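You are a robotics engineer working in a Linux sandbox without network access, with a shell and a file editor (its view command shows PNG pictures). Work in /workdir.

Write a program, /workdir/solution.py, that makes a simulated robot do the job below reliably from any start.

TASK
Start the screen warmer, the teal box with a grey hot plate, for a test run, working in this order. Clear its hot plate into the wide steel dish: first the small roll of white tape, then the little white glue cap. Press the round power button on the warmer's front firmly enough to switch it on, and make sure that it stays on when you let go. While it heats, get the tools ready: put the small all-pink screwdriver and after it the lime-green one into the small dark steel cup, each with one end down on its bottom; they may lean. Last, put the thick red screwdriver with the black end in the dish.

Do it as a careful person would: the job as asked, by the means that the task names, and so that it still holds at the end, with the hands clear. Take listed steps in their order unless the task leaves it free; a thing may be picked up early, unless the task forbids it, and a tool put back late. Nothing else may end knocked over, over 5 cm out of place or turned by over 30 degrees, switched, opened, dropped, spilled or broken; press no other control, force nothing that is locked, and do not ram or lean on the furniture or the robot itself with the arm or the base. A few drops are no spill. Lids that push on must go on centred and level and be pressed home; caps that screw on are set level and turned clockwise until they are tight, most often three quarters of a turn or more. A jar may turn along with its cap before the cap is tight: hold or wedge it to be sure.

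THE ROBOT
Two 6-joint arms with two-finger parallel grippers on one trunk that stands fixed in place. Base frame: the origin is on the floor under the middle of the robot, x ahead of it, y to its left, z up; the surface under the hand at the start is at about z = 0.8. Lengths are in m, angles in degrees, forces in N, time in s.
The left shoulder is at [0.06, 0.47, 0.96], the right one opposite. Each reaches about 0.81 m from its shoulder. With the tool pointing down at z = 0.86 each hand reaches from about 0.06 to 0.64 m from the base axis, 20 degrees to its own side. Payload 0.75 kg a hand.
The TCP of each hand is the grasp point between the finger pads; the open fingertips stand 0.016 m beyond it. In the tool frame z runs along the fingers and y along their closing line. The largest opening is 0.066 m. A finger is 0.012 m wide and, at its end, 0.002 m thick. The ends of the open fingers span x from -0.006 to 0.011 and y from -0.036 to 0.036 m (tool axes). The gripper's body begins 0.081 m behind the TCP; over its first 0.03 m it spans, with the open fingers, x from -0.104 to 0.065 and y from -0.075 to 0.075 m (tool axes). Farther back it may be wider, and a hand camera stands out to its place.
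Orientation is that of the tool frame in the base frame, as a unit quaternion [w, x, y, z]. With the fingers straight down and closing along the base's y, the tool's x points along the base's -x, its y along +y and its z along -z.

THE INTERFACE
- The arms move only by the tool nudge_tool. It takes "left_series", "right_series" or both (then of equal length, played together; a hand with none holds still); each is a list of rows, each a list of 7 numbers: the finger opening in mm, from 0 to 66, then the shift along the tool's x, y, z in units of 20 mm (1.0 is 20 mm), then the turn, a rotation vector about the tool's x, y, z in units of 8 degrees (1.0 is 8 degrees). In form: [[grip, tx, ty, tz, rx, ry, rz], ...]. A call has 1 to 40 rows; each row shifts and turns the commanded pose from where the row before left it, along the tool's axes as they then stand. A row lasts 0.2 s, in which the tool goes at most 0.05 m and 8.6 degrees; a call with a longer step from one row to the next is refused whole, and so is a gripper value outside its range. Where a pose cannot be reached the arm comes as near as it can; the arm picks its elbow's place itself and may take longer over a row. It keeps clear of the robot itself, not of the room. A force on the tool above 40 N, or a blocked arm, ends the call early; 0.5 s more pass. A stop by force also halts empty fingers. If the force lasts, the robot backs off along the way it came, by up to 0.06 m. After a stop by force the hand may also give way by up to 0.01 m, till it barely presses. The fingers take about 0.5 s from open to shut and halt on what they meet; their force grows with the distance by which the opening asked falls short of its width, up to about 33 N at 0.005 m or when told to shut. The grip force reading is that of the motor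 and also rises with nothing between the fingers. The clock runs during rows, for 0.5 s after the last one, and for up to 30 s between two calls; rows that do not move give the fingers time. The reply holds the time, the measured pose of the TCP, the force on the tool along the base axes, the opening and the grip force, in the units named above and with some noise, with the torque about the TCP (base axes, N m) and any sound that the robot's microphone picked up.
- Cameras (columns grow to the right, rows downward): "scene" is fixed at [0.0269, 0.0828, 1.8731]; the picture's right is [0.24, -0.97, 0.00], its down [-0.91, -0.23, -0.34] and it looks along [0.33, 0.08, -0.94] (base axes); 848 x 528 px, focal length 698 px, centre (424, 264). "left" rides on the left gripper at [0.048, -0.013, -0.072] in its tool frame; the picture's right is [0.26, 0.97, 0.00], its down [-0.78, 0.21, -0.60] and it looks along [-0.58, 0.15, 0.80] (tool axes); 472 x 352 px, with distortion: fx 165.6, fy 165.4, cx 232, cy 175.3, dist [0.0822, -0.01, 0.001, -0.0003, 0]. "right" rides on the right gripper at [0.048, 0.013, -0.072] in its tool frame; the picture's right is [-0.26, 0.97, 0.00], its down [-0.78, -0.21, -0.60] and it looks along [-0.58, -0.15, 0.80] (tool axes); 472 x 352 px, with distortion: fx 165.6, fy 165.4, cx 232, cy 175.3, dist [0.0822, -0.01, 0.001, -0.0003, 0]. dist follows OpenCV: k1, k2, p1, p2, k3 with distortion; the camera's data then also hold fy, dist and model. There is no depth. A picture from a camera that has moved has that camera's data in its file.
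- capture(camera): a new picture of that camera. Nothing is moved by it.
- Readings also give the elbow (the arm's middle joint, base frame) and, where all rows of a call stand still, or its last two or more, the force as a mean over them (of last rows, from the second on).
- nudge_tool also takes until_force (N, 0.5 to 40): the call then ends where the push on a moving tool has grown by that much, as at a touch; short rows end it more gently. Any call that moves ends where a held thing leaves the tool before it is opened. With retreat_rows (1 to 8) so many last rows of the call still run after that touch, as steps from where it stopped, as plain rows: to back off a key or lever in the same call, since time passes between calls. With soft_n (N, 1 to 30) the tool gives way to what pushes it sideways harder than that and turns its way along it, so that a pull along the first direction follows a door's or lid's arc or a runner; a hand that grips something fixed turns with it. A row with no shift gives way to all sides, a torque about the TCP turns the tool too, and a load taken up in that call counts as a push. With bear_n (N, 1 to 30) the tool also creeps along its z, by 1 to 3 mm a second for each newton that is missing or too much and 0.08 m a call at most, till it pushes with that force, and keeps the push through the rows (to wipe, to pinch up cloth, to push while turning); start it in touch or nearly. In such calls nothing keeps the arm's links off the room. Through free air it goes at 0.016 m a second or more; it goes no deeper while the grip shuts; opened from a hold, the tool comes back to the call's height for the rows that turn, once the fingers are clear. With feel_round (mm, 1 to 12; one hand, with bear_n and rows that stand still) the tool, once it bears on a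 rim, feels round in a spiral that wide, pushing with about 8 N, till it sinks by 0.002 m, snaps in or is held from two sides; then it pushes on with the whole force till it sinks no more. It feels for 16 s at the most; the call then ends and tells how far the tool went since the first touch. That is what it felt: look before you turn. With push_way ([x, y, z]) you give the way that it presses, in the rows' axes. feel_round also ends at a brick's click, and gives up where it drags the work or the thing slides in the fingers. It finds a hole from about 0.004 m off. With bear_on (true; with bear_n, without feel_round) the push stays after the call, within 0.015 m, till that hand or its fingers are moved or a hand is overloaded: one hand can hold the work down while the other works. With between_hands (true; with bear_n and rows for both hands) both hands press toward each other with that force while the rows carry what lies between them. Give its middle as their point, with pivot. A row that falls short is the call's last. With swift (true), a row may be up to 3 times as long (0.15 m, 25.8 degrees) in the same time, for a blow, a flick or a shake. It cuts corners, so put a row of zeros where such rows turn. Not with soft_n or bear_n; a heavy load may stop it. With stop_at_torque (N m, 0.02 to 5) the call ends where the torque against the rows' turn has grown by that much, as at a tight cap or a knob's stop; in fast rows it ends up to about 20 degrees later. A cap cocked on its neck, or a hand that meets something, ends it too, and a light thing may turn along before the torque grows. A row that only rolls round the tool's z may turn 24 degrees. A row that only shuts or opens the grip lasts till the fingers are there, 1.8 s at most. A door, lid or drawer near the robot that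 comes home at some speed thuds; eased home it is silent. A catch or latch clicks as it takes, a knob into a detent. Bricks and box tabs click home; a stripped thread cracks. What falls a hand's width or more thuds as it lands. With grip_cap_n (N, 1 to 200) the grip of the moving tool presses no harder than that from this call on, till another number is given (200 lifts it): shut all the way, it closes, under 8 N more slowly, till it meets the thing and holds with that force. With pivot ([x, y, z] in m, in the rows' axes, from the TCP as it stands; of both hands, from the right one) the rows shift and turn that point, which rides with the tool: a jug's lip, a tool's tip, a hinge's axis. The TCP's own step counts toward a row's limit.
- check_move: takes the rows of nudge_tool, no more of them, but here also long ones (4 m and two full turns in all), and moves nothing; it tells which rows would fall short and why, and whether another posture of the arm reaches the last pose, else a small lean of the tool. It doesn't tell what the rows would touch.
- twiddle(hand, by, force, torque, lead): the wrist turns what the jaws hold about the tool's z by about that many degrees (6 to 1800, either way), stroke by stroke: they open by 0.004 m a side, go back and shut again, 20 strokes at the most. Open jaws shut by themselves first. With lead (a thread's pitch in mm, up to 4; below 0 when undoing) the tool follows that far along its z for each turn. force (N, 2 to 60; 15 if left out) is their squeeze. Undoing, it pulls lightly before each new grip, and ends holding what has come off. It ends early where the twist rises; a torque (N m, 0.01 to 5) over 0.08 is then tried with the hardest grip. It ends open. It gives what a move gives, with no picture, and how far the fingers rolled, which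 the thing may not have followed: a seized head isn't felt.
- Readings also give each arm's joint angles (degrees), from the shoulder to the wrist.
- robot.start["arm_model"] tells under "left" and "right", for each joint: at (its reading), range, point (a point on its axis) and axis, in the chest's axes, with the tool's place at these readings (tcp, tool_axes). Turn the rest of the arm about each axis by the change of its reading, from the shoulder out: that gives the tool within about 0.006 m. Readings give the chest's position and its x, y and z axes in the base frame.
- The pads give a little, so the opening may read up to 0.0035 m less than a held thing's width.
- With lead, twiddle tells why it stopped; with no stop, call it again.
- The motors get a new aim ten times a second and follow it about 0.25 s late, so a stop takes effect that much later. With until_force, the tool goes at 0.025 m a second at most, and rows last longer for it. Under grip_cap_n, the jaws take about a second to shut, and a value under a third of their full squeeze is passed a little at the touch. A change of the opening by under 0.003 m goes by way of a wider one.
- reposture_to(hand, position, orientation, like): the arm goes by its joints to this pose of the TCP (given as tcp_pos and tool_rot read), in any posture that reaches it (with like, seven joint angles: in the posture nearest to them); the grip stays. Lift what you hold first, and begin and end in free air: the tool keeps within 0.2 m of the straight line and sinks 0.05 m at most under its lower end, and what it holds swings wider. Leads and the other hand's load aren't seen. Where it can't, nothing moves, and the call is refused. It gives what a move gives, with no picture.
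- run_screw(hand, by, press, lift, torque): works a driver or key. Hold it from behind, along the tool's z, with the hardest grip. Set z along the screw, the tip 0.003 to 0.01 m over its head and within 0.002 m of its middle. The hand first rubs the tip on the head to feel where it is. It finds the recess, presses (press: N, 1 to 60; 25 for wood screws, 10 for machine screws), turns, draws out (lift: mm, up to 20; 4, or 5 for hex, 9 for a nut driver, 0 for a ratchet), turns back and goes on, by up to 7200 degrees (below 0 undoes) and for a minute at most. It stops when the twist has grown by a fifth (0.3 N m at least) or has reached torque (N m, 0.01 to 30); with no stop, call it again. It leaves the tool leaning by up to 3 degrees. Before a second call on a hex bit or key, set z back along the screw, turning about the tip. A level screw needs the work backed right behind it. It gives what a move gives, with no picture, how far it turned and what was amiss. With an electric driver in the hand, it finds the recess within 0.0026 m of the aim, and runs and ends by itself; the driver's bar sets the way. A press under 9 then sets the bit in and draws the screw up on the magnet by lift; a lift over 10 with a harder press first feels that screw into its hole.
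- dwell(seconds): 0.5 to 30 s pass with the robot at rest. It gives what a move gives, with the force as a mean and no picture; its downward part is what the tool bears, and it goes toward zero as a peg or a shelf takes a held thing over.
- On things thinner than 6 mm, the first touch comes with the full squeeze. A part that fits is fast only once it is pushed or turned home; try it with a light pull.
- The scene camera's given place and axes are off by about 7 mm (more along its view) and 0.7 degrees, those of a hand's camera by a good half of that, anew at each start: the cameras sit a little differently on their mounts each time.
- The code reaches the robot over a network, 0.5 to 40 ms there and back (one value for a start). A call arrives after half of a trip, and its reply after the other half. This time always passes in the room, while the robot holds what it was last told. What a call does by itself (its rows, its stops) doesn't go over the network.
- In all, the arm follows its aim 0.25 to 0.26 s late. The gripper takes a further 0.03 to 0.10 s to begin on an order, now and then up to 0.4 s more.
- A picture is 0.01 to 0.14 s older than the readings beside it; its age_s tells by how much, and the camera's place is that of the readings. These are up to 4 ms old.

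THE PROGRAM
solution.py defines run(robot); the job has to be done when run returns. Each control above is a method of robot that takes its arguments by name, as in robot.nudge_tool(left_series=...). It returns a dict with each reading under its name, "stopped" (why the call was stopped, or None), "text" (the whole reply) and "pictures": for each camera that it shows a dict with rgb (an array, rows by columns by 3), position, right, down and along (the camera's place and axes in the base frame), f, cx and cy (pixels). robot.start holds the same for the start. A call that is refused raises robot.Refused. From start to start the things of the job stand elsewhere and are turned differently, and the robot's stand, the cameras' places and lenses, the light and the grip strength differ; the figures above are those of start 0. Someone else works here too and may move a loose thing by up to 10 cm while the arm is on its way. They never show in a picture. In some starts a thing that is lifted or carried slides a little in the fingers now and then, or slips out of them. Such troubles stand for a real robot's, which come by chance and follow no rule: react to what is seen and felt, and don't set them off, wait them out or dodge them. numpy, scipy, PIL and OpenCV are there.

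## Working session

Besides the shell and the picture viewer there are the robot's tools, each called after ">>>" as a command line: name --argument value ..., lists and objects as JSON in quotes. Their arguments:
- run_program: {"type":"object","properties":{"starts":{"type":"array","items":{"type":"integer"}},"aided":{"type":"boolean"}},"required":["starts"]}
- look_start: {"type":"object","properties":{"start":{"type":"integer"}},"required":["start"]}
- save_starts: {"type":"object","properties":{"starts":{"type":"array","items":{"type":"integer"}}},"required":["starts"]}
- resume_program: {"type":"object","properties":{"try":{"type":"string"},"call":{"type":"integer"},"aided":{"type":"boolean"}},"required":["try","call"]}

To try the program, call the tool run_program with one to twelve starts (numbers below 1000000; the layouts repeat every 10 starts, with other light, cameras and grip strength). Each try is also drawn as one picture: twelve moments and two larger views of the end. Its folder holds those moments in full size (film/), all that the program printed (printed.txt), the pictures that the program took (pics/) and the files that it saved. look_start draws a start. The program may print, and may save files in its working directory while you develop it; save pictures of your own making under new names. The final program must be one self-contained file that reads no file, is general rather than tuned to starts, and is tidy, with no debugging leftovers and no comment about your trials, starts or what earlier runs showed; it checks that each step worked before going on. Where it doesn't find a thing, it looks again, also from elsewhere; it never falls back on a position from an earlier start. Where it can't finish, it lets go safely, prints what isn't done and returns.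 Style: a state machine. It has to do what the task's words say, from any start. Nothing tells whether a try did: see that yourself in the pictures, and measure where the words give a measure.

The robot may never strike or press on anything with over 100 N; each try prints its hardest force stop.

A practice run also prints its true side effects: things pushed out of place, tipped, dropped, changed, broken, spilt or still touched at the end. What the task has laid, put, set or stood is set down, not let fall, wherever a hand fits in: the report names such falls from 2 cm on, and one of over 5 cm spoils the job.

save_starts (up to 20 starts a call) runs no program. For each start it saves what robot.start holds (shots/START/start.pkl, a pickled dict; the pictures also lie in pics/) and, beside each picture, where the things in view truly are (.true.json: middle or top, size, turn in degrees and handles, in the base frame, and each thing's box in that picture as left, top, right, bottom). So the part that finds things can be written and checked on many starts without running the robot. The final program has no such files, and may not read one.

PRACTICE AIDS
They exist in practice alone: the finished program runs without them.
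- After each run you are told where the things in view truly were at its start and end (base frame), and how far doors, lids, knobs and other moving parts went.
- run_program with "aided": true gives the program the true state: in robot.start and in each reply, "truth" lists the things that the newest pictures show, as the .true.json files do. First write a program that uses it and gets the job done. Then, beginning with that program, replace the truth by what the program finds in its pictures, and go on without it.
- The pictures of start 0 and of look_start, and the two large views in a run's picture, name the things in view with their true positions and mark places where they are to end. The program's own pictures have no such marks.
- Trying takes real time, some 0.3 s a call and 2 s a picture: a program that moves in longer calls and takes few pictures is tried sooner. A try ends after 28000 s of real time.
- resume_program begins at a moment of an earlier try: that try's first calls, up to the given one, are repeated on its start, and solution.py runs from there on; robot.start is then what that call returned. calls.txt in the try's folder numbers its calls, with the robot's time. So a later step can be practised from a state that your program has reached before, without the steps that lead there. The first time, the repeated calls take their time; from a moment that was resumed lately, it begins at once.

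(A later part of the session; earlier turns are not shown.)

```bash
cd /workdir && wc -l dev/src/*.py && cat dev/build.sh && cat dev/sub.py && cat dev/src/01*.py dev/src/02*.py dev/src/03*.py
```

```text
    58 dev/src/01_head.py
   187 dev/src/02_geom.py
   121 dev/src/03_view.py
   178 dev/src/04_calib.py
   217 dev/src/05_arm.py
   266 dev/src/06_shapes.py
   390 dev/src/07_see.py
   351 dev/src/08_plan.py
   202 dev/src/09_scout.py
   267 dev/src/10_job.py
  2237 total
#!/bin/bash
# usage: build.sh final | build.sh dev [experiment.py]
cd /workdir
if [ "$1" = final ]; then cat dev/src/*.py > solution.py
else cat dev/src/*.py $2 dev/rec.py > solution.py; fi
python3 -m py_compile solution.py && wc -l solution.py
def sub(f,a,b,n=1):
    import glob
    p=glob.glob('/workdir/dev/src/'+f+'*')[0]; s=open(p).read(); assert s.count(a)==n,(f,a,s.count(a)); open(p,'w').write(s.replace(a,b))
"""Starts the screen warmer for a test run and gets the tools ready.

The robot first calibrates its arms and cameras from pictures of the bench. A state
machine then takes the steps in their order: each step looks for what it needs, plans
the reach, acts, and checks the outcome in new pictures before the next one begins.

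Lengths are in m and angles in radians, unless a name or a comment says otherwise.
Poses are 4 x 4 matrices in the base frame.
"""

import collections
import copy
import enum
import functools
import itertools
from dataclasses import dataclass

import cv2
import numpy as np
from scipy import ndimage, sparse
from scipy.linalg import block_diag
from scipy.sparse.csgraph import connected_components
from scipy.spatial.distance import cdist
from scipy.spatial.transform import Rotation

MM = 0.001
DEG = np.pi / 180
UP = np.array([0.0, 0.0, 1.0])
SIDES = ("left", "right")

NOMINAL_TABLE_Z = 0.8
ROW_TIME = 0.2
FINGERTIP = 0.016
TIP = np.array([4 * MM, 0, FINGERTIP])
HAND_CAMERA = np.array([0.048, 0, -0.072])
FULL_OPENING = 0.066
# With a straighter elbow than this, the joints' friction reads as a large force on the tool.
EASY_BEND = 42 * DEG
# A finger's cross-sections: tool z, extent along tool x, thickness outward from the pad.
FINGER_SECTIONS = (
    (FINGERTIP, (0.000, 0.008), 0.002),
    (-0.025, (-0.019, 0.015), 0.018),
    (-0.046, (-0.028, 0.026), 0.024),
    (-0.078, (-0.025, 0.019), 0.024),
)
# The rest of the hand as boxes in the tool frame: rail, camera, bracket and wrist.
HAND_BOXES = (
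    ((-0.023, 0.020), (-0.076, 0.076), (-0.100, -0.078)),
    ((0.045, 0.066), (-0.028, 0.028), (-0.095, -0.072)),
    ((-0.115, -0.070), (-0.025, 0.025), (-0.135, -0.095)),
    ((-0.040, 0.040), (-0.040, 0.040), (-0.220, -0.100)),
)


class Setback(Exception):
    """A step did not work out this time; it may be tried again."""


# ---------------------------------------------------------------------------- geometry


def unit(v):
    v = np.asarray(v, float)
    return v / np.maximum(np.linalg.norm(v, axis=-1, keepdims=True), 1e-12)


def level(heading):
    """The horizontal unit vector with this heading."""
    heading = np.asarray(heading, float)
    return np.stack([np.cos(heading), np.sin(heading), np.zeros_like(heading)], axis=-1)


def heading_of(v):
    return np.arctan2(v[..., 1], v[..., 0])


def wrapped(angle):
    return (angle + np.pi) % (2 * np.pi) - np.pi


def rotation(vector):
    vector = np.asarray(vector, float)
    matrix = Rotation.from_rotvec(vector.reshape(-1, 3)).as_matrix()
    return matrix.reshape(vector.shape[:-1] + (3, 3))


def rotation_vector(matrix):
    return Rotation.from_matrix(matrix).as_rotvec()


def make_pose(position, axes):
    position, axes = np.asarray(position, float), np.asarray(axes, float)
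    pose = np.zeros(np.broadcast_shapes(position.shape[:-1], axes.shape[:-2]) + (4, 4))
    pose[..., :3, :3] = axes
    pose[..., :3, 3] = position
    pose[..., 3, 3] = 1
    return pose


def shifted(pose, shift):
    return make_pose(pose[..., :3, 3] + shift, pose[..., :3, :3])


def nudged(pose, change):
    """The pose after a shift and a turn about its own origin, both in base axes."""
    axes = rotation(change[..., 3:]) @ pose[..., :3, :3]
    return make_pose(pose[..., :3, 3] + change[..., :3], axes)


def difference(pose, origin):
    """The change that nudged() needs to get from origin to pose."""
    turn = rotation_vector(pose[:3, :3] @ origin[:3, :3].T)
    return np.r_[pose[:3, 3] - origin[:3, 3], turn]


def carry(pose, points):
    """Points given in a pose's own frame, in the frame that the pose is given in."""
    return points @ np.swapaxes(pose[..., :3, :3], -1, -2) + pose[..., None, :3, 3]


def tool_axes(heading, tilt):
    """Fingers that close horizontally and lean from straight down toward the heading.

    The hand camera sits on the side away from the heading and looks toward it.
    """
    heading, tilt = np.broadcast_arrays(heading, tilt)
    z = level(heading) * np.sin(tilt)[..., None] - UP * np.cos(tilt)[..., None]
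    y = level(heading + np.pi / 2)
    return np.stack([np.cross(y, z), y, z], axis=-1)


def axis_axes(heading, lean):
    """Axes whose z leans from straight up toward the heading; their y is horizontal."""
    return tool_axes(heading, np.pi - np.asarray(lean, float))


def lean_of(pose):
    return np.arccos(np.clip(pose[..., 2, 2], -1, 1))


def grid(*values):
    """Every combination of the values, as one array for each argument."""
    return [a.ravel() for a in np.meshgrid(*values, indexing="ij")]


def span(half_width, step):
    count = int(round(half_width / step))
    return np.arange(-count, count + 1) * step


def maximise(score, start, spread, rounds, count=100):
    """Climbs from the start by drawing trials around the best ones of the round before."""
    random = np.random.default_rng(0)
    best = mean = np.asarray(start, float)
    covariance = np.diag(np.broadcast_to(spread, best.shape) ** 2.0)
    for _ in range(rounds):
        trials = np.vstack([best, random.multivariate_normal(mean, covariance, count)])
        scores = score(trials)
        elite = trials[np.argsort(-scores)[: count // 8]]
        steps = elite - mean
        covariance = 0.3 * covariance + 0.7 * steps.T @ steps / len(steps)
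        best, mean = elite[0], elite.mean(axis=0)
    return best, scores.max()


class Chain:
    """Kinematics of one arm: waist, shoulder, elbow and a spherical wrist."""

    def __init__(self, model, chest):
        self.used = [i for i, (low, high) in enumerate(model["range"]) if high > low]
        self.limits = np.take(model["range"], self.used, axis=0) * DEG
        self.axes = unit(np.take(model["axis"], self.used, axis=0)) @ chest[:3, :3].T
        self.points = carry(chest, np.take(model["point"], self.used, axis=0))
        axes = Rotation.from_matrix(np.transpose(model["tool_axes"])).as_matrix()
        self.tool = chest @ make_pose(model["tcp"], axes)
        self.tool, self.axes, self.points = self.frames(-self.angles(model["at"]))
        self.shoulder = self.points[1]
        self.ahead = np.cross(self.axes[1], UP)
        links = np.diff(self.points[[1, 2, 4]], axis=0)
        self.link_lengths = np.linalg.norm(links, axis=1)
        self.link_pitches = np.arctan2(links @ self.ahead, links[:, 2])
        # The stretched elbow and the straight wrist count as limits too.
        self.limits[[2, 4], 0] = self.link_pitches[0] - self.link_pitches[1], 0

    def angles(self, reading):
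        return np.take(reading, self.used) * DEG

    def frames(self, joints):
        """The tool's pose, and each joint's axis and a point on it."""
        link = np.broadcast_to(np.eye(4), joints.shape[:-1] + (4, 4))
        axes, points = [], []
        for i, (axis, point) in enumerate(zip(self.axes, self.points)):
            axes.append(link[..., :3, :3] @ axis)
            points.append(link[..., :3, :3] @ point + link[..., :3, 3])
            turn = rotation(joints[..., i, None] * axis)
            link = link @ make_pose(point - turn @ point, turn)
        return link @ self.tool, np.stack(axes, axis=-2), np.stack(points, axis=-2)

    def forward(self, joints):
        return self.frames(joints)[0]

    def reach(self, pose):
        """The line from the shoulder to the wrist."""
        return carry(pose @ np.linalg.inv(self.tool), self.points[4:5])[..., 0, :] - self.shoulder

    def drawn_in(self, pose, bend):
        """The pose, brought nearer on its level until the elbow has at least this bend."""
        reach, (a, b) = self.reach(pose), self.link_lengths
        most = np.sqrt(a * a + b * b + 2 * a * b * np.cos(bend) - reach[..., 2] ** 2)
        excess = np.maximum(np.linalg.norm(reach[..., :2], axis=-1) - most, 0)
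        return shifted(pose, -excess[..., None] * level(heading_of(reach)))

    def bend(self, joints):
        return joints[..., 2] - self.limits[2, 0]

    def inverse(self, pose):
        """Joint angles with the elbow up; beyond its reach the elbow is overstretched."""
        motion, reach = pose @ np.linalg.inv(self.tool), self.reach(pose)
        a, b = self.link_lengths
        cosine = (np.sum(reach**2, axis=-1) - a * a - b * b) / (2 * a * b)
        bend = np.arccos(np.clip(cosine, -1, 1))
        pitch = np.arctan2(np.linalg.norm(reach[..., :2], axis=-1), reach[..., 2])
        arm = [
            wrapped(heading_of(reach) - heading_of(self.ahead)) * self.axes[0, 2],
            pitch - np.arctan2(b * np.sin(bend), a + b * np.cos(bend)) - self.link_pitches[0],
            bend + self.limits[2, 0] - 2 * np.maximum(cosine - 1, 0),
        ]
        turned = np.eye(3)
        for angle, axis in zip(arm, self.axes):
            turned = turned @ rotation(angle[..., None] * axis)
        basis = np.column_stack([*self.axes[3:5], np.cross(*self.axes[3:5])])
        m = basis.T @ np.swapaxes(turned, -1, -2) @ motion[..., :3, :3] @ basis
        hand = [
            np.arctan2(m[..., 1, 0], -m[..., 2, 0]),
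            np.arccos(np.clip(m[..., 0, 0], -1, 1)),
            np.arctan2(m[..., 0, 1], m[..., 0, 2]) * np.sign(self.axes[3] @ self.axes[5]),
        ]
        return np.stack(arm + hand, axis=-1)

    def margin(self, joints):
        """How far the joints keep off their limits; the singular ones count a third."""
        below = (joints - self.limits[:, 0]) / (1, 1, 3, 1, 3, 1)
        return np.minimum(below, self.limits[:, 1] - joints).min(axis=-1)


# ------------------------------------------------------------------------------- views


def finger_pieces(opening):
    """The corners of the convex pieces that make up both fingers, in the tool frame."""
    half = opening / 2
    return [
        np.array([
            (x, sign * y, z)
            for z, xs, thickness in sections
            for x in xs
            for y in (half, half + thickness)
        ])
        for sign in (-1, 1)
        for sections in zip(FINGER_SECTIONS, FINGER_SECTIONS[1:])
    ]


def box_corners(box):
    return np.column_stack(grid(*box))


def lookup(image, pixels):
    """The image's values at these pixel places, and zero outside the picture."""
    flat = pixels.astype(np.float32).reshape(-1, 2)
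    padded = np.pad(flat, ((0, 1024 - len(flat) % 1024), (0, 0))).reshape(-1, 1024, 2)
    values = cv2.remap(image, padded, None, cv2.INTER_LINEAR)
    values = values.reshape((-1,) + image.shape[2:])[: len(flat)]
    return values.reshape(pixels.shape[:-1] + image.shape[2:])


class View:
    """A picture with its lens, its camera's pose, and a mask of what the robot hides."""

    def __init__(self, camera, picture):
        self.camera = camera
        self.rgb = np.ascontiguousarray(picture["rgb"][..., :3])
        axes = np.column_stack([picture["right"], picture["down"], picture["along"]])
        self.read_pose = make_pose(picture["position"], Rotation.from_matrix(axes).as_matrix())
        self.pose = self.read_pose
        self.focal = np.array([picture["f"], picture.get("fy", picture["f"])])
        self.centre = np.array([picture["cx"], picture["cy"]])
        self.distortion = np.asarray(picture.get("dist", np.zeros(5)), float)
        self.joints = None
        self.clear = np.ones(self.rgb.shape[:2], np.float32)

    @property
    def position(self):
        return self.pose[:3, 3]

    def project(self, points):
        """Pixel places of points; those behind or far beside the camera get -1000."""
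        local = (points - self.position) @ self.pose[:3, :3]
        depth = np.maximum(local[..., 2], 1e-6)
        x, y = local[..., 0] / depth, local[..., 1] / depth
        k1, k2, p1, p2, _ = self.distortion
        r2 = x * x + y * y
        gain = 1 + r2 * (k1 + r2 * k2)
        u = x * gain + 2 * p1 * x * y + p2 * (r2 + 2 * x * x)
        v = y * gain + 2 * p2 * x * y + p1 * (r2 + 2 * y * y)
        pixels = np.stack([u, v], axis=-1) * self.focal + self.centre
        return np.where((r2 < 5)[..., None], pixels, -1000.0)

    def bearings(self, pixels):
        """Unit rays through pixels, in the camera's own axes."""
        ideal = (np.reshape(pixels, (-1, 1, 2)) - self.centre) / self.focal
        criteria = (cv2.TERM_CRITERIA_COUNT, 20, 0)
        flat = cv2.undistortPointsIter(ideal, np.eye(3), self.distortion, None, None, criteria)
        return unit(np.column_stack([flat.reshape(-1, 2), np.ones(len(flat))]))

    def cast(self, pixels, height):
        """Where the rays through these pixels come down to this height."""
        rays = self.bearings(pixels) @ self.pose[:3, :3].T
        rays = rays[rays[:, 2] < -0.2]
        return self.position + rays * (height - self.position[2]) / rays[:, 2:]

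    def pixel_size(self, points):
        """How long a stretch one pixel covers at these points."""
        return np.maximum((points - self.position) @ self.pose[:3, 2], 0.02) / self.focal[0]

    def sample(self, image, points):
        return lookup(image, self.project(points))

    def hide(self, corners, margin=0):
        """Masks the convex body with these corners."""
        share = np.linspace(0, 0.5, 12)[:, None, None, None]
        pixels = self.project(corners[:, None] * share + corners[None] * (1 - share))
        pixels = pixels[pixels[..., 0] > -1000]
        if len(pixels):
            hull = cv2.convexHull(np.round(pixels).astype(np.int32))
            cv2.fillConvexPoly(self.clear, hull, 0)
            cv2.polylines(self.clear, [hull], True, 0, 2 * margin + 1)

    def without(self, bodies):
        """A copy of this view with more convex bodies masked."""
        view = copy.copy(self)
        view.clear = self.clear.copy()
        for corners in bodies:
            view.hide(corners, margin=1)
        return view


class Sheet:
    """A grid of points on a horizontal plane, onto which views are rectified."""

    def __init__(self, low, high, height, step):
        x, y = np.meshgrid(*(np.arange(low[i], high[i], step) for i in (0, 1)), indexing="ij")
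        self.points = np.dstack([x, y, np.full_like(x, height)])
        self.step = step

    @classmethod
    def around(cls, centre, reach, height, step):
        return cls(centre[:2] - reach, centre[:2] + reach, height, step)

    def place(self, cells):
        """The points at (row, column) cells, which need not be whole numbers."""
        cells = np.asarray(cells, float)
        flat = np.concatenate([cells, np.zeros(cells.shape[:-1] + (1,))], axis=-1)
        return self.points[0, 0] + flat * self.step
```

```bash
cd /workdir && cat dev/src/04*.py dev/src/05*.py
```

```text
# ------------------------------------------------------------------------- calibration


class Features:
    """SIFT features of a view, taken from its picture rectified onto the table."""

    def __init__(self, view, bounds):
        height = view.position[2] - NOMINAL_TABLE_Z
        low = np.maximum(view.position[:2] - 2 * height, bounds[0])
        high = np.minimum(view.position[:2] + 2 * height, bounds[1])
        sheet = Sheet(low, high, NOMINAL_TABLE_Z, np.clip(height / 270, 0.6 * MM, 1.1 * MM))
        grey = cv2.cvtColor(view.rgb, cv2.COLOR_RGB2GRAY)
        image = view.sample((255 * (grey / 255) ** 0.6).astype(np.uint8), sheet.points)
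        usable = (view.sample(view.clear, sheet.points) > 0.99).astype(np.uint8)
        usable = cv2.erode(usable, np.ones((9, 9)))
        sift = cv2.SIFT_create(3000, contrastThreshold=0.02, enable_precise_upscale=True)
        spots = {k.pt: k for k in sift.detect(image, usable) if k.size < 14}
        for spot in spots.values():
            spot.angle = 0
        spots, descriptors = sift.compute(image, list(spots.values()))
        if not spots:
            raise Setback(f"the {view.camera} camera shows no detail of the bench")
        self.points = sheet.place([spot.pt[::-1] for spot in spots])
        self.bearings = view.bearings(view.project(self.points))
        self.descriptors = np.sqrt(descriptors / (descriptors.sum(axis=1, keepdims=True) + 1))

    def match(self, other):
        """Index pairs of alike features that also agree about the table's plane."""
        likeness = self.descriptors @ other.descriptors.T
        apart = cdist(self.points, other.points)
        likeness[apart > 0.07] = 0
        rows = np.arange(len(likeness))
        best = likeness.argmax(axis=1)
        mutual = likeness.argmax(axis=0)[best] == rows
        first = likeness[rows, best]
        likeness[rows, best] = 0
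        good = mutual & (first > 0.85) & (1 - first < 0.6 * (1 - likeness.max(axis=1)))
        pairs = np.column_stack([rows[good], best[good]])
        if len(pairs) >= 10:
            here, there = self.points[pairs[:, 0], :2], other.points[pairs[:, 1], :2]
            _, agree = cv2.findHomography(here / MM, there / MM, cv2.RANSAC, 2.5)
            if agree is not None and agree.sum() >= 10:
                return pairs[agree[:, 0] > 0]
        return pairs[:0]


class Calibration:
    """Where the hands and cameras truly are, as opposed to where they are read.

    The unknowns are each arm's joint offsets, each camera's seat on its mount and the
    table's height. They are fitted to features that several views have in common.
    """

    JOINTS = {"left": slice(0, 6), "right": slice(12, 18)}
    MOUNT = {"left": slice(6, 12), "right": slice(18, 24), "scene": slice(24, 30)}
    ARM_SPREAD = [1.0 * DEG] * 3 + [3.0 * DEG] * 3 + [4 * MM] * 3 + [0.4 * DEG] * 3
    SPREAD = np.array(2 * ARM_SPREAD + [8 * MM] * 3 + [0.7 * DEG] * 3 + [5 * MM])
    VIEW_SPREAD = np.array([0.5 * MM] * 3 + [0.12 * DEG] * 3)

    def __init__(self, chains):
        self.chains = chains
        self.values = np.zeros(len(self.SPREAD))

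    @property
    def table(self):
        return NOMINAL_TABLE_Z + self.values[-1]

    def offsets(self, side):
        return self.values[self.JOINTS[side]]

    def correction(self, side, joints, values=None):
        """The motion that takes whatever rides on a hand from its read to its true place."""
        values = self.values if values is None else values
        true, read = self.chains[side].forward(joints + [values[self.JOINTS[side]], np.zeros(6)])
        return true @ np.linalg.inv(read)

    def camera_pose(self, view, values=None):
        values = self.values if values is None else values
        seat = values[self.MOUNT[view.camera]]
        pose = view.read_pose @ make_pose(seat[:3], rotation(seat[3:]))
        if view.camera in SIDES:
            pose = self.correction(view.camera, view.joints, values) @ pose
        return pose

    def fit(self, views, bounds):
        """Adjusts the unknowns; tells for each view how many features bear it out."""
        owner, track, bearings, points = self._tracks([Features(v, bounds) for v in views])
        poses = np.array([self.camera_pose(view) for view in views])
        focal = np.array([view.focal[0] for view in views])[owner]
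        across = unit(np.cross(bearings, [0, 1, 0]))
        normals = np.stack([across, np.cross(bearings, across)], axis=1) * focal[:, None, None]
        for softness in np.maximum(20 * 0.65 ** np.arange(16), 0.7):
            miss = self._step(views, poses, points, owner, track, normals, softness)
        for view in views:
            view.pose = self.camera_pose(view)
        return np.bincount(owner, miss < 1.0, len(views))

    @staticmethod
    def _tracks(features):
        """Joins matched features into tracks that each stand for one point of the bench."""
        first = np.cumsum([0] + [len(f.points) for f in features])
        links = np.concatenate([
            features[i].match(features[j]) + (first[i], first[j])
            for i, j in itertools.combinations(range(len(features)), 2)
        ])
        if len(links) < 100:
            raise Setback("the cameras' pictures have too little in common")
        graph = sparse.coo_matrix((np.ones(len(links)), links.T), shape=(first[-1],) * 2)
        label = connected_components(graph, directed=False)[1]
        shared = np.bincount(label)[label] >= 2
        owner = np.repeat(np.arange(len(features)), np.diff(first))[shared]
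        _, sample, track = np.unique(label[shared], return_index=True, return_inverse=True)
        bearings = np.concatenate([f.bearings for f in features])[shared]
        points = np.concatenate([f.points for f in features])[shared][sample]
        return owner, track, bearings, points

    def _step(self, views, poses, points, owner, track, normals, softness):
        """One Gauss-Newton step of the bundle adjustment; returns the misses in pixels."""
        count, unknowns = len(points), len(self.values)
        size = 6 * len(views) + unknowns

        def rows(values, first_column, width):
            """Sparse Jacobian rows, each with one run of values from its first column on."""
            values = values.reshape(-1, values.shape[-1])
            columns = first_column.reshape(-1, 1) + np.arange(values.shape[1])
            starts = np.arange(len(values) + 1) * values.shape[1]
            shape = (len(values), width)
            return sparse.csr_matrix((values.ravel(), columns.ravel(), starts), shape=shape)

        # Each feature's ray should pass through its point.
        offset = points[track] - poses[owner, :3, 3]
        distance = np.linalg.norm(offset, axis=1)[:, None, None]
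        ray = unit(offset)[:, None, :]
        planes = normals @ np.swapaxes(poses[owner, :3, :3], 1, 2)
        error = np.sum(planes * ray, axis=2)
        miss = np.linalg.norm(error, axis=1)
        weight = (2 / np.sqrt(1 + (miss / softness) ** 2))[:, None, None]
        slope = (planes - error[..., None] * ray) / distance * weight
        turn = np.cross(planes, ray) * weight
        by_point = [rows(slope, np.repeat(3 * track, 2), 3 * count)]
        by_camera = [rows(np.dstack([-slope, turn]), np.repeat(6 * owner, 2), size)]
        errors = [(error * weight[..., 0]).ravel()]

        # Most points lie on the table or on flat things; none lies under it.
        rise = points[:, 2] - self.table
        spread = np.where(rise > 0, 2.5 * MM, 1.5 * MM)
        weight = 0.3 / np.sqrt(spread**2 + rise**2)[:, None]
        by_point.append(rows(weight, 3 * np.arange(count) + 2, 3 * count))
        by_camera.append(rows(-weight, np.full(count, size - 1), size))
        errors.append(rise * weight[:, 0])

        # Each view stands near where the unknowns put it, and these are small.
        prior = np.diag(1 / np.r_[np.tile(self.VIEW_SPREAD, len(views)), self.SPREAD])
        departure = []
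        for i, view in enumerate(views):
            expected = self.camera_pose(view)
            departure.append(difference(poses[i], expected))
            for k, probe in enumerate(np.eye(unknowns) * 1e-5):
                change = difference(self.camera_pose(view, self.values + probe), expected) / 1e-5
                prior[6 * i : 6 * i + 6, k - unknowns] = -change / self.VIEW_SPREAD
        departure = np.r_[np.ravel(departure), self.values] * np.diag(prior)

        by_point, by_camera = sparse.vstack(by_point), sparse.vstack(by_camera)
        errors = np.concatenate(errors)
        blocks = (by_point.T @ by_point + sparse.identity(3 * count)).tobsr((3, 3))
        blocks.data = np.linalg.inv(blocks.data)
        mixed = by_camera.T @ by_point
        pull = by_point.T @ errors
        normal = (by_camera.T @ by_camera - mixed @ blocks @ mixed.T).toarray() + prior.T @ prior
        gradient = by_camera.T @ errors - mixed @ (blocks @ pull) + prior.T @ departure
        step = -np.linalg.solve(normal, gradient)
        points -= (blocks @ (pull + mixed.T @ step)).reshape(-1, 3)
        for i in range(len(views)):
            poses[i] = nudged(poses[i], step[6 * i : 6 * i + 6])
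        self.values += step[-unknowns:]
        return miss


# -------------------------------------------------------------------------------- arms


def joint_path(waypoints, count):
    """Joint angles along straight lines between the waypoints, so many to each line."""
    lines = [np.linspace(a, b, count + 1)[1:] for a, b in zip(waypoints, waypoints[1:])]
    return np.vstack([waypoints[0], *lines])


class Rig:
    """The robot as a whole: its newest readings, its calibration, arms and cameras."""

    def __init__(self, robot):
        self.robot = robot
        self.readings = robot.start
        start = robot.start
        chest = make_pose(start["chest position"], np.transpose(start["chest axes"]))
        chains = {side: Chain(start["arm_model"][side], chest) for side in SIDES}
        self.calibration = Calibration(chains)
        self.arms = {side: Arm(self, side, chains[side]) for side in SIDES}

    def pause(self, seconds):
        self.readings = self.robot.dwell(seconds=seconds)

    def look(self, camera):
        """A new view in which the robot's own parts are masked."""
        view = View(camera, self.robot.capture(camera=camera)["pictures"][camera])
        if camera in SIDES:
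            view.joints = self.arms[camera].read_joints()
        view.pose = self.calibration.camera_pose(view)
        for side, arm in self.arms.items():
            if camera in (side, "scene"):
                for corners in arm.pieces(whole=camera == "scene"):
                    view.hide(corners, margin=3)
        return view


class Arm:
    """One arm. Poses and joint angles are true ones, unless their name says "read".

    Friction lets each joint trail its command within some play; the shoulder's grows with
    the lever that the arm's weight has. The lag is how far each is reckoned to trail now.
    """

    PLAY = np.array([0.08, 0.3, 0.37, 0.07, 0.15, 0.17]) * DEG
    PLAY_PER_LEVER = np.array([0, 3.0, 0, 0, 0, 0]) * DEG

    def __init__(self, rig, side, chain):
        self.rig = rig
        self.side = side
        self.chain = chain
        self.outward = 1 if side == "left" else -1
        self.grip = FULL_OPENING
        self.load = None
        self.aim = self.read_pose()
        self.lag = np.zeros(6)

    def reading(self, name):
        return np.array(self.rig.readings[f"{self.side}_{name}"], float)

    def read_joints(self):
        return self.chain.angles(self.reading("joint angles"))

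    def read_pose(self):
        axes = Rotation.from_quat(np.roll(self.reading("tool_rot"), -1)).as_matrix()
        return make_pose(self.reading("tcp_pos"), axes)

    @property
    def offsets(self):
        return self.rig.calibration.offsets(self.side)

    @property
    def joints(self):
        return self.read_joints() + self.offsets

    @property
    def pose(self):
        return self.rig.calibration.correction(self.side, self.read_joints()) @ self.read_pose()

    @property
    def opening(self):
        return float(self.reading("opening"))

    def holds(self):
        return self.opening > 2.5 * MM

    def station(self, swing, radius, height, turn, tilt):
        """A pose given about the shoulder, with its angles in degrees.

        Swing and turn count toward the arm's own side, the height from the table.
        """
        azimuth = swing * self.outward * DEG
        position = self.chain.shoulder + radius * level(azimuth)
        position[2] = NOMINAL_TABLE_Z + height
        return make_pose(position, tool_axes(azimuth + turn * self.outward * DEG, tilt * DEG))

    def pieces(self, whole):
        """Convex bodies that cover the fingers or the whole arm."""
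        hand = finger_pieces(self.opening) + [box_corners(box) for box in HAND_BOXES if whole]
        pieces = [carry(self.pose, corners) for corners in hand]
        if whole:
            joints = self.chain.frames(self.joints)[2][[1, 2, 4]]
            cube = box_corners([(-0.04, 0.04)] * 3)
            pieces += [np.vstack([a + cube, b + cube]) for a, b in zip(joints, joints[1:])]
        return pieces

    def play(self, joints):
        """The least and the most by which the joints can trail their commands while at rest."""
        lever = np.linalg.norm(self.chain.reach(self.chain.forward(joints))[:2])
        return -self.PLAY - lever * self.PLAY_PER_LEVER, self.PLAY

    def send(self, aims, **options):
        """Leads the commanded pose through these poses, one row each."""
        for first in range(0, len(aims), 40):
            poses = np.array([self.aim, *aims[first : first + 40]])
            steps = np.linalg.inv(poses[:-1]) @ poses[1:]
            grips = np.full(len(steps), self.grip / MM)
            turns = rotation_vector(steps[:, :3, :3]) / (8 * DEG)
            rows = np.column_stack([grips, steps[:, :3, 3] / 0.02, turns]).tolist()
            reply = self.rig.robot.nudge_tool(**{f"{self.side}_series": rows}, **options)
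            self.rig.readings = reply
            if reply["stopped"]:
                self.aim, self.lag = self.read_pose(), np.zeros(6)
                raise Setback(f"the {self.side} arm {reply['stopped']}")
            self.aim = poses[-1]

    def fold(self):
        """Brings an elbow that is about straight, or beyond, to the side that is planned for.

        With the wrist near its limit, only an elbow on that side gives the hand's pose.
        """
        joints = self.read_joints()
        if self.chain.bend(joints) < 6 * DEG:
            path = [self.chain.inverse(self.aim)]
            for bend in (0, 12 * DEG, 30 * DEG):
                joints[1:3] += np.array([-0.6, 1]) * (bend - self.chain.bend(joints))
                joints[4] = self.chain.limits[4, 1] - 2 * DEG
                path.append(joints.copy())
            self.send(list(self.chain.forward(joint_path(path, 4))))
            self.lag = np.zeros(6)
            dbg('folded', self.reading('joint angles'), joints / DEG)

    def lead(self, path, lags):
        """Moves the joints along the path, with commands that are ahead of it by the lags."""
        aim = self.chain.inverse(self.aim)
        commands = aim + (path - self.chain.inverse(self.pose)) + (np.array(lags) - self.lag)
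        aims = []
        for ends in zip([aim, *commands], commands):
            rows = self.rows_needed(difference(*self.chain.forward(np.array(ends))), 0.23)
            aims += list(self.chain.forward(joint_path(ends, int(rows) + 1)[1:]))
        self.send(aims + aims[-1:])
        self.lag = lags[-1]

    def follow(self, path):
        """Moves through these sets of joint angles, taking up a joint's play where it turns."""
        lags = [self.lag]
        for last, joints in zip([self.chain.inverse(self.pose), *path], path):
            lags.append(np.clip(lags[-1] + 20 * (joints - last), *self.play(joints)))
        self.lead(path, lags[1:])

    def set_grip(self, opening, **options):
        """Opens or shuts the fingers, with the joints eased so that they don't creep."""
        joints = self.chain.inverse(self.pose)
        self.lead(joints[None], [np.mean(self.play(joints), axis=0)])
        self.grip = float(np.clip(opening, 0, FULL_OPENING))
        self.send([self.aim] * 3, **options)

    @staticmethod
    def pace(rows):
        """The shares of a move at which its rows end, so that it starts and ends gently."""
        count = max(int(np.ceil(rows)), 1)
        steps = np.r_[0.3, 0.65, np.ones(count - 1), 0.65, 0.3] if count > 2 else np.ones(count)
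        return np.cumsum(steps) / steps.sum()

    @staticmethod
    def rows_needed(change, speed):
        distance, angle = np.linalg.norm(np.reshape(change, (2, 3)), axis=1)
        return max(distance / speed, angle / min(speed / 0.33, 40 * DEG)) / ROW_TIME

    def swing(self, waypoints, speed=0.2):
        """Moves through these sets of joint angles, turning all joints evenly between."""
        path = joint_path([self.chain.inverse(self.pose), *waypoints], 30)
        poses = self.chain.forward(path)
        rows = [self.rows_needed(difference(b, a), speed) for a, b in zip(poses, poses[1:])]
        rows = np.maximum(rows, np.abs(np.diff(path, axis=0))[:, :3].max(axis=1) / (5 * DEG))
        rows = np.cumsum([0.0, *rows])
        ends = self.pace(rows[-1]) * rows[-1]
        self.follow(np.transpose([np.interp(ends, rows, angles) for angles in path.T]))

    def slide(self, change, speed=0.05):
        """Shifts and turns the hand evenly, the TCP in a straight line."""
        shares = self.pace(self.rows_needed(change, speed))
        self.follow(self.chain.inverse(nudged(self.pose, shares[:, None] * change)))

    def shift(self, way, speed=0.05):
        self.slide(np.r_[way, 0, 0, 0], speed)

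    def rise(self, height):
        """Lifts the hand without stretching the arm any further."""
        pose, bend = self.pose, min(self.chain.bend(self.joints), EASY_BEND)
        self.slide(difference(self.chain.drawn_in(shifted(pose, height * UP), bend), pose))

    def steer(self, pose, speed=0.05, tries=3):
        """Moves straight to the pose and corrects what it misses; gives the distance left.

        The corrections are short, so the soft joints press only lightly on what is in the way.
        """
        for most in [np.inf] + [5 * MM] * (tries - 1):
            error = difference(pose, self.pose)
            distance, angle = np.linalg.norm(error.reshape(2, 3), axis=1)
            if distance < 2 * MM and angle < 1.2 * DEG:
                break
            self.slide(error * min(1, most / max(distance, MM)), speed)
            dbg('  step', difference(pose, self.pose)[:3] / MM, self.reading('force'))
        return np.linalg.norm(difference(pose, self.pose)[:3])
```

```bash
cd /workdir && cat dev/src/06*.py
```

```text
# ------------------------------------------------------------------------------ shapes

# Ranges of hue (degrees), saturation and value.
COLOURS = {
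    "lime": ((58, 105), (0.3, 2), (0.15, 2)),
    "orange": ((0, 28), (0.62, 2), (0.2, 2)),
    "red": ((-15, 18), (0.52, 2), (0.15, 2)),
    "pink": ((-32, 8), (0.2, 0.62), (0.3, 2)),
    "teal": ((172, 215), (0.3, 2), (0.08, 0.55)),
    "white": ((-360, 360), (-1, 0.22), (0.42, 2)),
    "black": ((-360, 360), (-1, 2), (-1, 0.12)),
}


def circle(radius, spacing):
    """Evenly spread outward directions for points on a circle."""
    count = int(np.clip(2 * np.pi * radius / spacing, 8, 64))
    return level(np.arange(count) * 2 * np.pi / count)


def along(start, end, spacing):
    """The middles of equal pieces of a stretch."""
    count = max(int(round(abs(end - start) / spacing)), 1)
    return start + (np.arange(count) + 0.5) * (end - start) / count


def box_distance(excess):
    """Signed distance from a box, given by how far a point lies beyond each pair of faces."""
    return np.linalg.norm(np.maximum(excess, 0), axis=-1) + np.minimum(excess.max(axis=-1), 0)


class Shape:
    """How a thing looks: marks where pictures of it show an edge or a colour.

    A mark holds a point, a direction or weight, and the normals of the two faces of which
    one has to be turned to the camera. The origin is the thing's middle. The x axis of a
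    round thing is turned to each camera, so that its outline stays at the same marks.
    """

    round = True
    slender = False
    colour = None
    probe = np.zeros(3)

    def __init__(self, name, least_merit, radius, length):
        self.name = name
        self.least_merit = least_merit
        self.radius = radius
        self.length = length
        self.marks = {}
        ring = radius * circle(radius, 30 * MM)
        self.hull = np.concatenate([ring - length / 2 * UP, ring + length / 2 * UP])

    def depth_below(self, lean):
        return self.length / 2

    def mark(self, cue, points, values, normal, other_normal=None):
        columns = (points, values, normal, normal if other_normal is None else other_normal)
        marks = np.stack(np.broadcast_arrays(*columns), axis=-2).reshape(-1, 4, 3)
        self.marks[cue] = np.concatenate([self.marks.get(cue, marks[:0]), marks])

    def mark_ring(self, height, radius, outward, facing):
        """A circular edge between a wall that faces out (1) or in (-1) and an end face."""
        out = circle(radius, 3 * MM)
        points = radius * out + height * UP
        self.mark("edge", points, np.cross(UP, out), outward * out, facing * UP)


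class Solid(Shape):
    """A solid of revolution, from its sections: (length in mm, radius in mm, colour)."""

    def __init__(self, name, least_merit, colour, sections):
        lengths, radii, colours = zip(*sections)
        super().__init__(name, least_merit, max(radii) * MM, sum(lengths) * MM)
        self.colour = colour
        self.slender = self.length > 6 * self.radius
        self.radii = np.array(radii) * MM
        self.ends = np.cumsum((0,) + lengths) * MM - self.length / 2
        middles = (self.ends[:-1] + self.ends[1:]) / 2
        self.balance = np.average(middles, weights=self.radii**2 * lengths)
        self.spine = np.linspace(-0.5, 0.5, 12)[:, None] * self.length * UP
        front, side = np.eye(3)[:2]
        for start, end, radius, tint in zip(self.ends, self.ends[1:], self.radii, colours):
            if radius > 2 * MM:
                outline = along(start, end, 3 * MM)[:, None, None] * UP
                self.mark("edge", outline + [radius * side, -radius * side], UP, front)
            if tint:
                middle = along(start, end, 4 * MM)[:, None, None] * UP
                inside = radius * level(np.array([-40, 0, 40]) * DEG)
                self.mark(tint, middle + inside, 1.0, front)
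                if tint != "white":
                    beside = (radius + 4 * MM) * side
                    self.mark(tint, middle + [beside, -beside], -1.5, front)
        around = np.r_[0, self.radii, 0]
        for height, below, above in zip(self.ends, around, around[1:]):
            if abs(below - above) > 1.6 * MM:
                self.mark_ring(height, max(below, above), 1, np.sign(below - above))
        self.skin = np.concatenate([
            radius * circle(radius, 7 * MM) + height * UP
            for start, end, radius in zip(self.ends, self.ends[1:], self.radii)
            for height in np.linspace(start, end, int((end - start) / (8 * MM)) + 2)
        ])

    def radius_at(self, height):
        return self.radii[np.searchsorted(self.ends[1:-1], height)]

    def depth_below(self, lean):
        """How far the lowest point lies under the middle when the axis leans so."""
        lean = np.asarray(lean)[..., None]
        ends = np.maximum(-self.ends[:-1] * np.cos(lean), -self.ends[1:] * np.cos(lean))
        return np.max(ends + self.radii * np.abs(np.sin(lean)), axis=-1)

    def distance(self, points):
        """How far points, given in the thing's own frame, are from it."""
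        height = points[..., 2]
        across = np.hypot(points[..., 0], points[..., 1]) - self.radius_at(height)
        return box_distance(np.stack([across, np.abs(height) - self.length / 2], axis=-1))


class Roll(Solid):
    """A white roll, whose upper rim gleams."""

    def __init__(self, name, least_merit, height, radius, bore):
        super().__init__(name, least_merit, "white", [(height, radius, None)])
        rim, out = (radius + bore) / 2 * MM, circle(self.radius, 4 * MM)
        self.probe = rim * np.eye(3)[1]
        for end in (-1, 1):
            face = end * self.length / 2 * UP
            self.mark_ring(face[2], bore * MM, 0, end)
            self.mark("gleam", face + rim * out, 1.0, end * UP)
            self.mark("gleam", face + (rim - 5 * MM) * out, -0.5, end * UP)
            self.mark("gleam", face + (rim + 5 * MM) * out, -0.5, end * UP)


class Cap(Solid):
    """A white cone on a flange, whose narrow end gleams."""

    def __init__(self, name, least_merit, height, flange, foot, top):
        super().__init__(name, least_merit, "white", [(height, flange, None)])
        self.marks = {}
        self.probe = self.length / 2 * UP
        front, side = np.eye(3)[:2]
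        for way in (side, -side):
            low, high = foot * MM * way - self.probe + 3 * MM * UP, top * MM * way + self.probe
            self.mark("edge", np.linspace(low, high, 9)[1:], unit(high - low), front)
        out = circle(top * MM, 1.5 * MM)
        self.mark("edge", top * MM * out + self.probe, np.cross(UP, out), out, UP)
        self.mark("gleam", 0.5 * top * MM * out + self.probe, 1.0, UP, front)
        self.mark("gleam", 2.5 * top * MM * out + self.probe, -1.5, UP, front)
        out = circle(self.radius, 3 * MM)
        for rise in (0, 3 * MM):
            ring = (flange - 0.6) * MM * out - self.probe + rise * UP
            self.mark("edge", ring, np.cross(UP, out), out + rise / MM * 0.2 * UP)


class Vessel(Shape):
    """A round, open vessel with a sloping wall; the measures are in mm.

    The leans, in degrees, are those at which a screwdriver may rest in it.
    """

    WALL = 1.5 * MM

    def __init__(self, name, least_merit, height, rim, floor_height, floor, leans):
        super().__init__(name, least_merit, rim * MM, height * MM)
        self.leans = np.array(leans) * DEG
        self.floor_radius = floor * MM
        self.floor = floor_height * MM - self.length / 2
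        self.mark_ring(self.length / 2, self.radius, 0, 1)
        # The floor's edge shows only where the camera sees it over the near part of the rim.
        out = circle(self.floor_radius, 3 * MM)
        edge = self.floor_radius * out + self.floor * UP
        to_rim = np.sqrt(self.radius**2 - edge[:, 1:2] ** 2) - edge[:, :1]
        over_rim = to_rim * UP - (self.length / 2 - self.floor) * level(0.0)
        self.mark("edge", edge, np.cross(UP, out), over_rim)

    def near_wall(self, pose, camera):
        """Convex pieces of the part of the wall that hides the inside from the camera."""
        out = level(np.arange(25) * 15 * DEG)
        rim = carry(pose, self.radius * out + self.length / 2 * UP)
        foot = carry(pose, self.floor_radius * out - self.length / 2 * UP)
        outside = np.cross(np.diff(rim, axis=0), (rim - foot)[1:])
        hiding = np.flatnonzero(np.sum(outside * (camera - rim[1:]), axis=1) > 0)
        return [np.vstack([rim[i : i + 2], foot[i : i + 2]]) for i in hiding]

    def distance(self, points):
        """How far points, given in the vessel's own frame, are from its wall."""
        outward = np.hypot(points[..., 0], points[..., 1]) - self.floor_radius
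        upward = points[..., 2] - self.floor
        flare, rise = self.radius - self.WALL - self.floor_radius, self.length / 2 - self.floor
        share = np.clip((outward * flare + upward * rise) / (flare**2 + rise**2), -0.2, 1)
        return np.hypot(outward - share * flare, upward - share * rise) - self.WALL

    def room_inside(self, points):
        """Like distance, but negative for points that are outside and below the rim."""
        upward = (points[..., 2] - self.floor) / (self.length / 2 - self.floor)
        wall = self.floor_radius + upward * (self.radius - self.floor_radius)
        outside = (np.hypot(points[..., 0], points[..., 1]) > wall) & (upward < 1)
        return np.where(outside, -1, 1) * self.distance(points) - 2 * self.WALL * outside


class Warmer(Shape):
    """A teal box under a grey plate. Its x axis points out of a long side."""

    round = False
    colour = "white"
    BODY = np.array([75, 110, 42]) * MM
    PLATE = np.array([70, 104, 42]) * MM
    probe = BODY * UP

    def __init__(self, name, least_merit):
        super().__init__(name, least_merit, np.hypot(*self.BODY[:2]), 2 * self.BODY[2])
        self.floor = self.BODY[2]
        self.hull = box_corners(np.outer(self.BODY, (-1, 1)))
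        for out in level(np.arange(4) * np.pi / 2):
            side = np.cross(UP, out)
            reach = np.abs(side) @ self.PLATE - 8 * MM
            line = along(-reach, reach, 8 * MM)[:, None] * side
            edge = line + (out + UP) * self.PLATE
            self.mark("edge", edge, side, UP)
            self.mark("white", edge - 8 * MM * out, 1.0, UP)
            self.mark("white", edge + 5 * MM * out, -1.0, UP)
            for height in (-25 * MM, 25 * MM):
                self.mark("teal", line[::2] + out * self.BODY + height * UP, 1.0, out - 0.2 * UP)

    def distance(self, points):
        return box_distance(np.abs(points) - self.BODY)


class Button(Shape):
    """A black disc in a grey bezel on a teal wall.

    Its z axis points out of the wall and its x axis down; the display lies to its left.
    """

    STANDOFF = 5 * MM
    DISPLAY = np.column_stack(grid(np.arange(-7, 4), np.arange(-73, -36), -5)) * MM

    def __init__(self, name, least_merit):
        super().__init__(name, least_merit, 8.5 * MM, 0.0)
        self.mark_ring(0.0, 6.5 * MM, 0, 1)
        self.mark_ring(-2 * MM, self.radius, 0, 1)
        out = circle(self.radius, 4 * MM)
        self.mark("teal", 14 * MM * out - 4 * MM * UP, 1.0, UP)
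        self.mark("teal", 6 * MM * out, -1.0, UP)


WARMER = Warmer("screen warmer", 0.45)
BUTTON = Button("power button", 0.5)
DISH = Vessel("steel dish", 0.3, 42, 75.5, 14, 63, leans=(72, 80, 88, 92, 100, 108))
CUP = Vessel("steel cup", 0.29, 52, 32.5, 4, 24.5, leans=(15, 30, 45))
TAPE = Roll("tape roll", 0.35, height=14, radius=16.5, bore=14)
CAP = Cap("glue cap", 0.35, height=22, flange=6.3, foot=4.9, top=2.9)
# The screwdrivers' sections run from the tip to the rear end.
PINK = Solid("pink screwdriver", 0.38, "pink", [
    (9.5, 1, None), (9, 2.2, None), (13, 3.6, "pink"), (16, 6.2, "pink"), (20.5, 4.7, "pink"),
    (15.5, 6.2, "pink"), (18.5, 4.7, "pink"), (8.5, 8, "pink"),
])
GREEN = Solid("lime-green screwdriver", 0.36, "lime", [
    (20, 1, None), (13.5, 4.5, None), (40.5, 6.7, "lime"), (34, 5.3, "lime"), (9.5, 10.3, "orange"),
])
RED = Solid("red screwdriver", 0.28, "red", [
    (18.5, 1.3, None), (13, 4.6, None), (7, 2.2, None), (6, 8.4, "white"), (20, 7.2, "red"),
    (60.5, 8.4, "red"), (4, 8.2, "white"), (9, 8.7, "black"),
])
```

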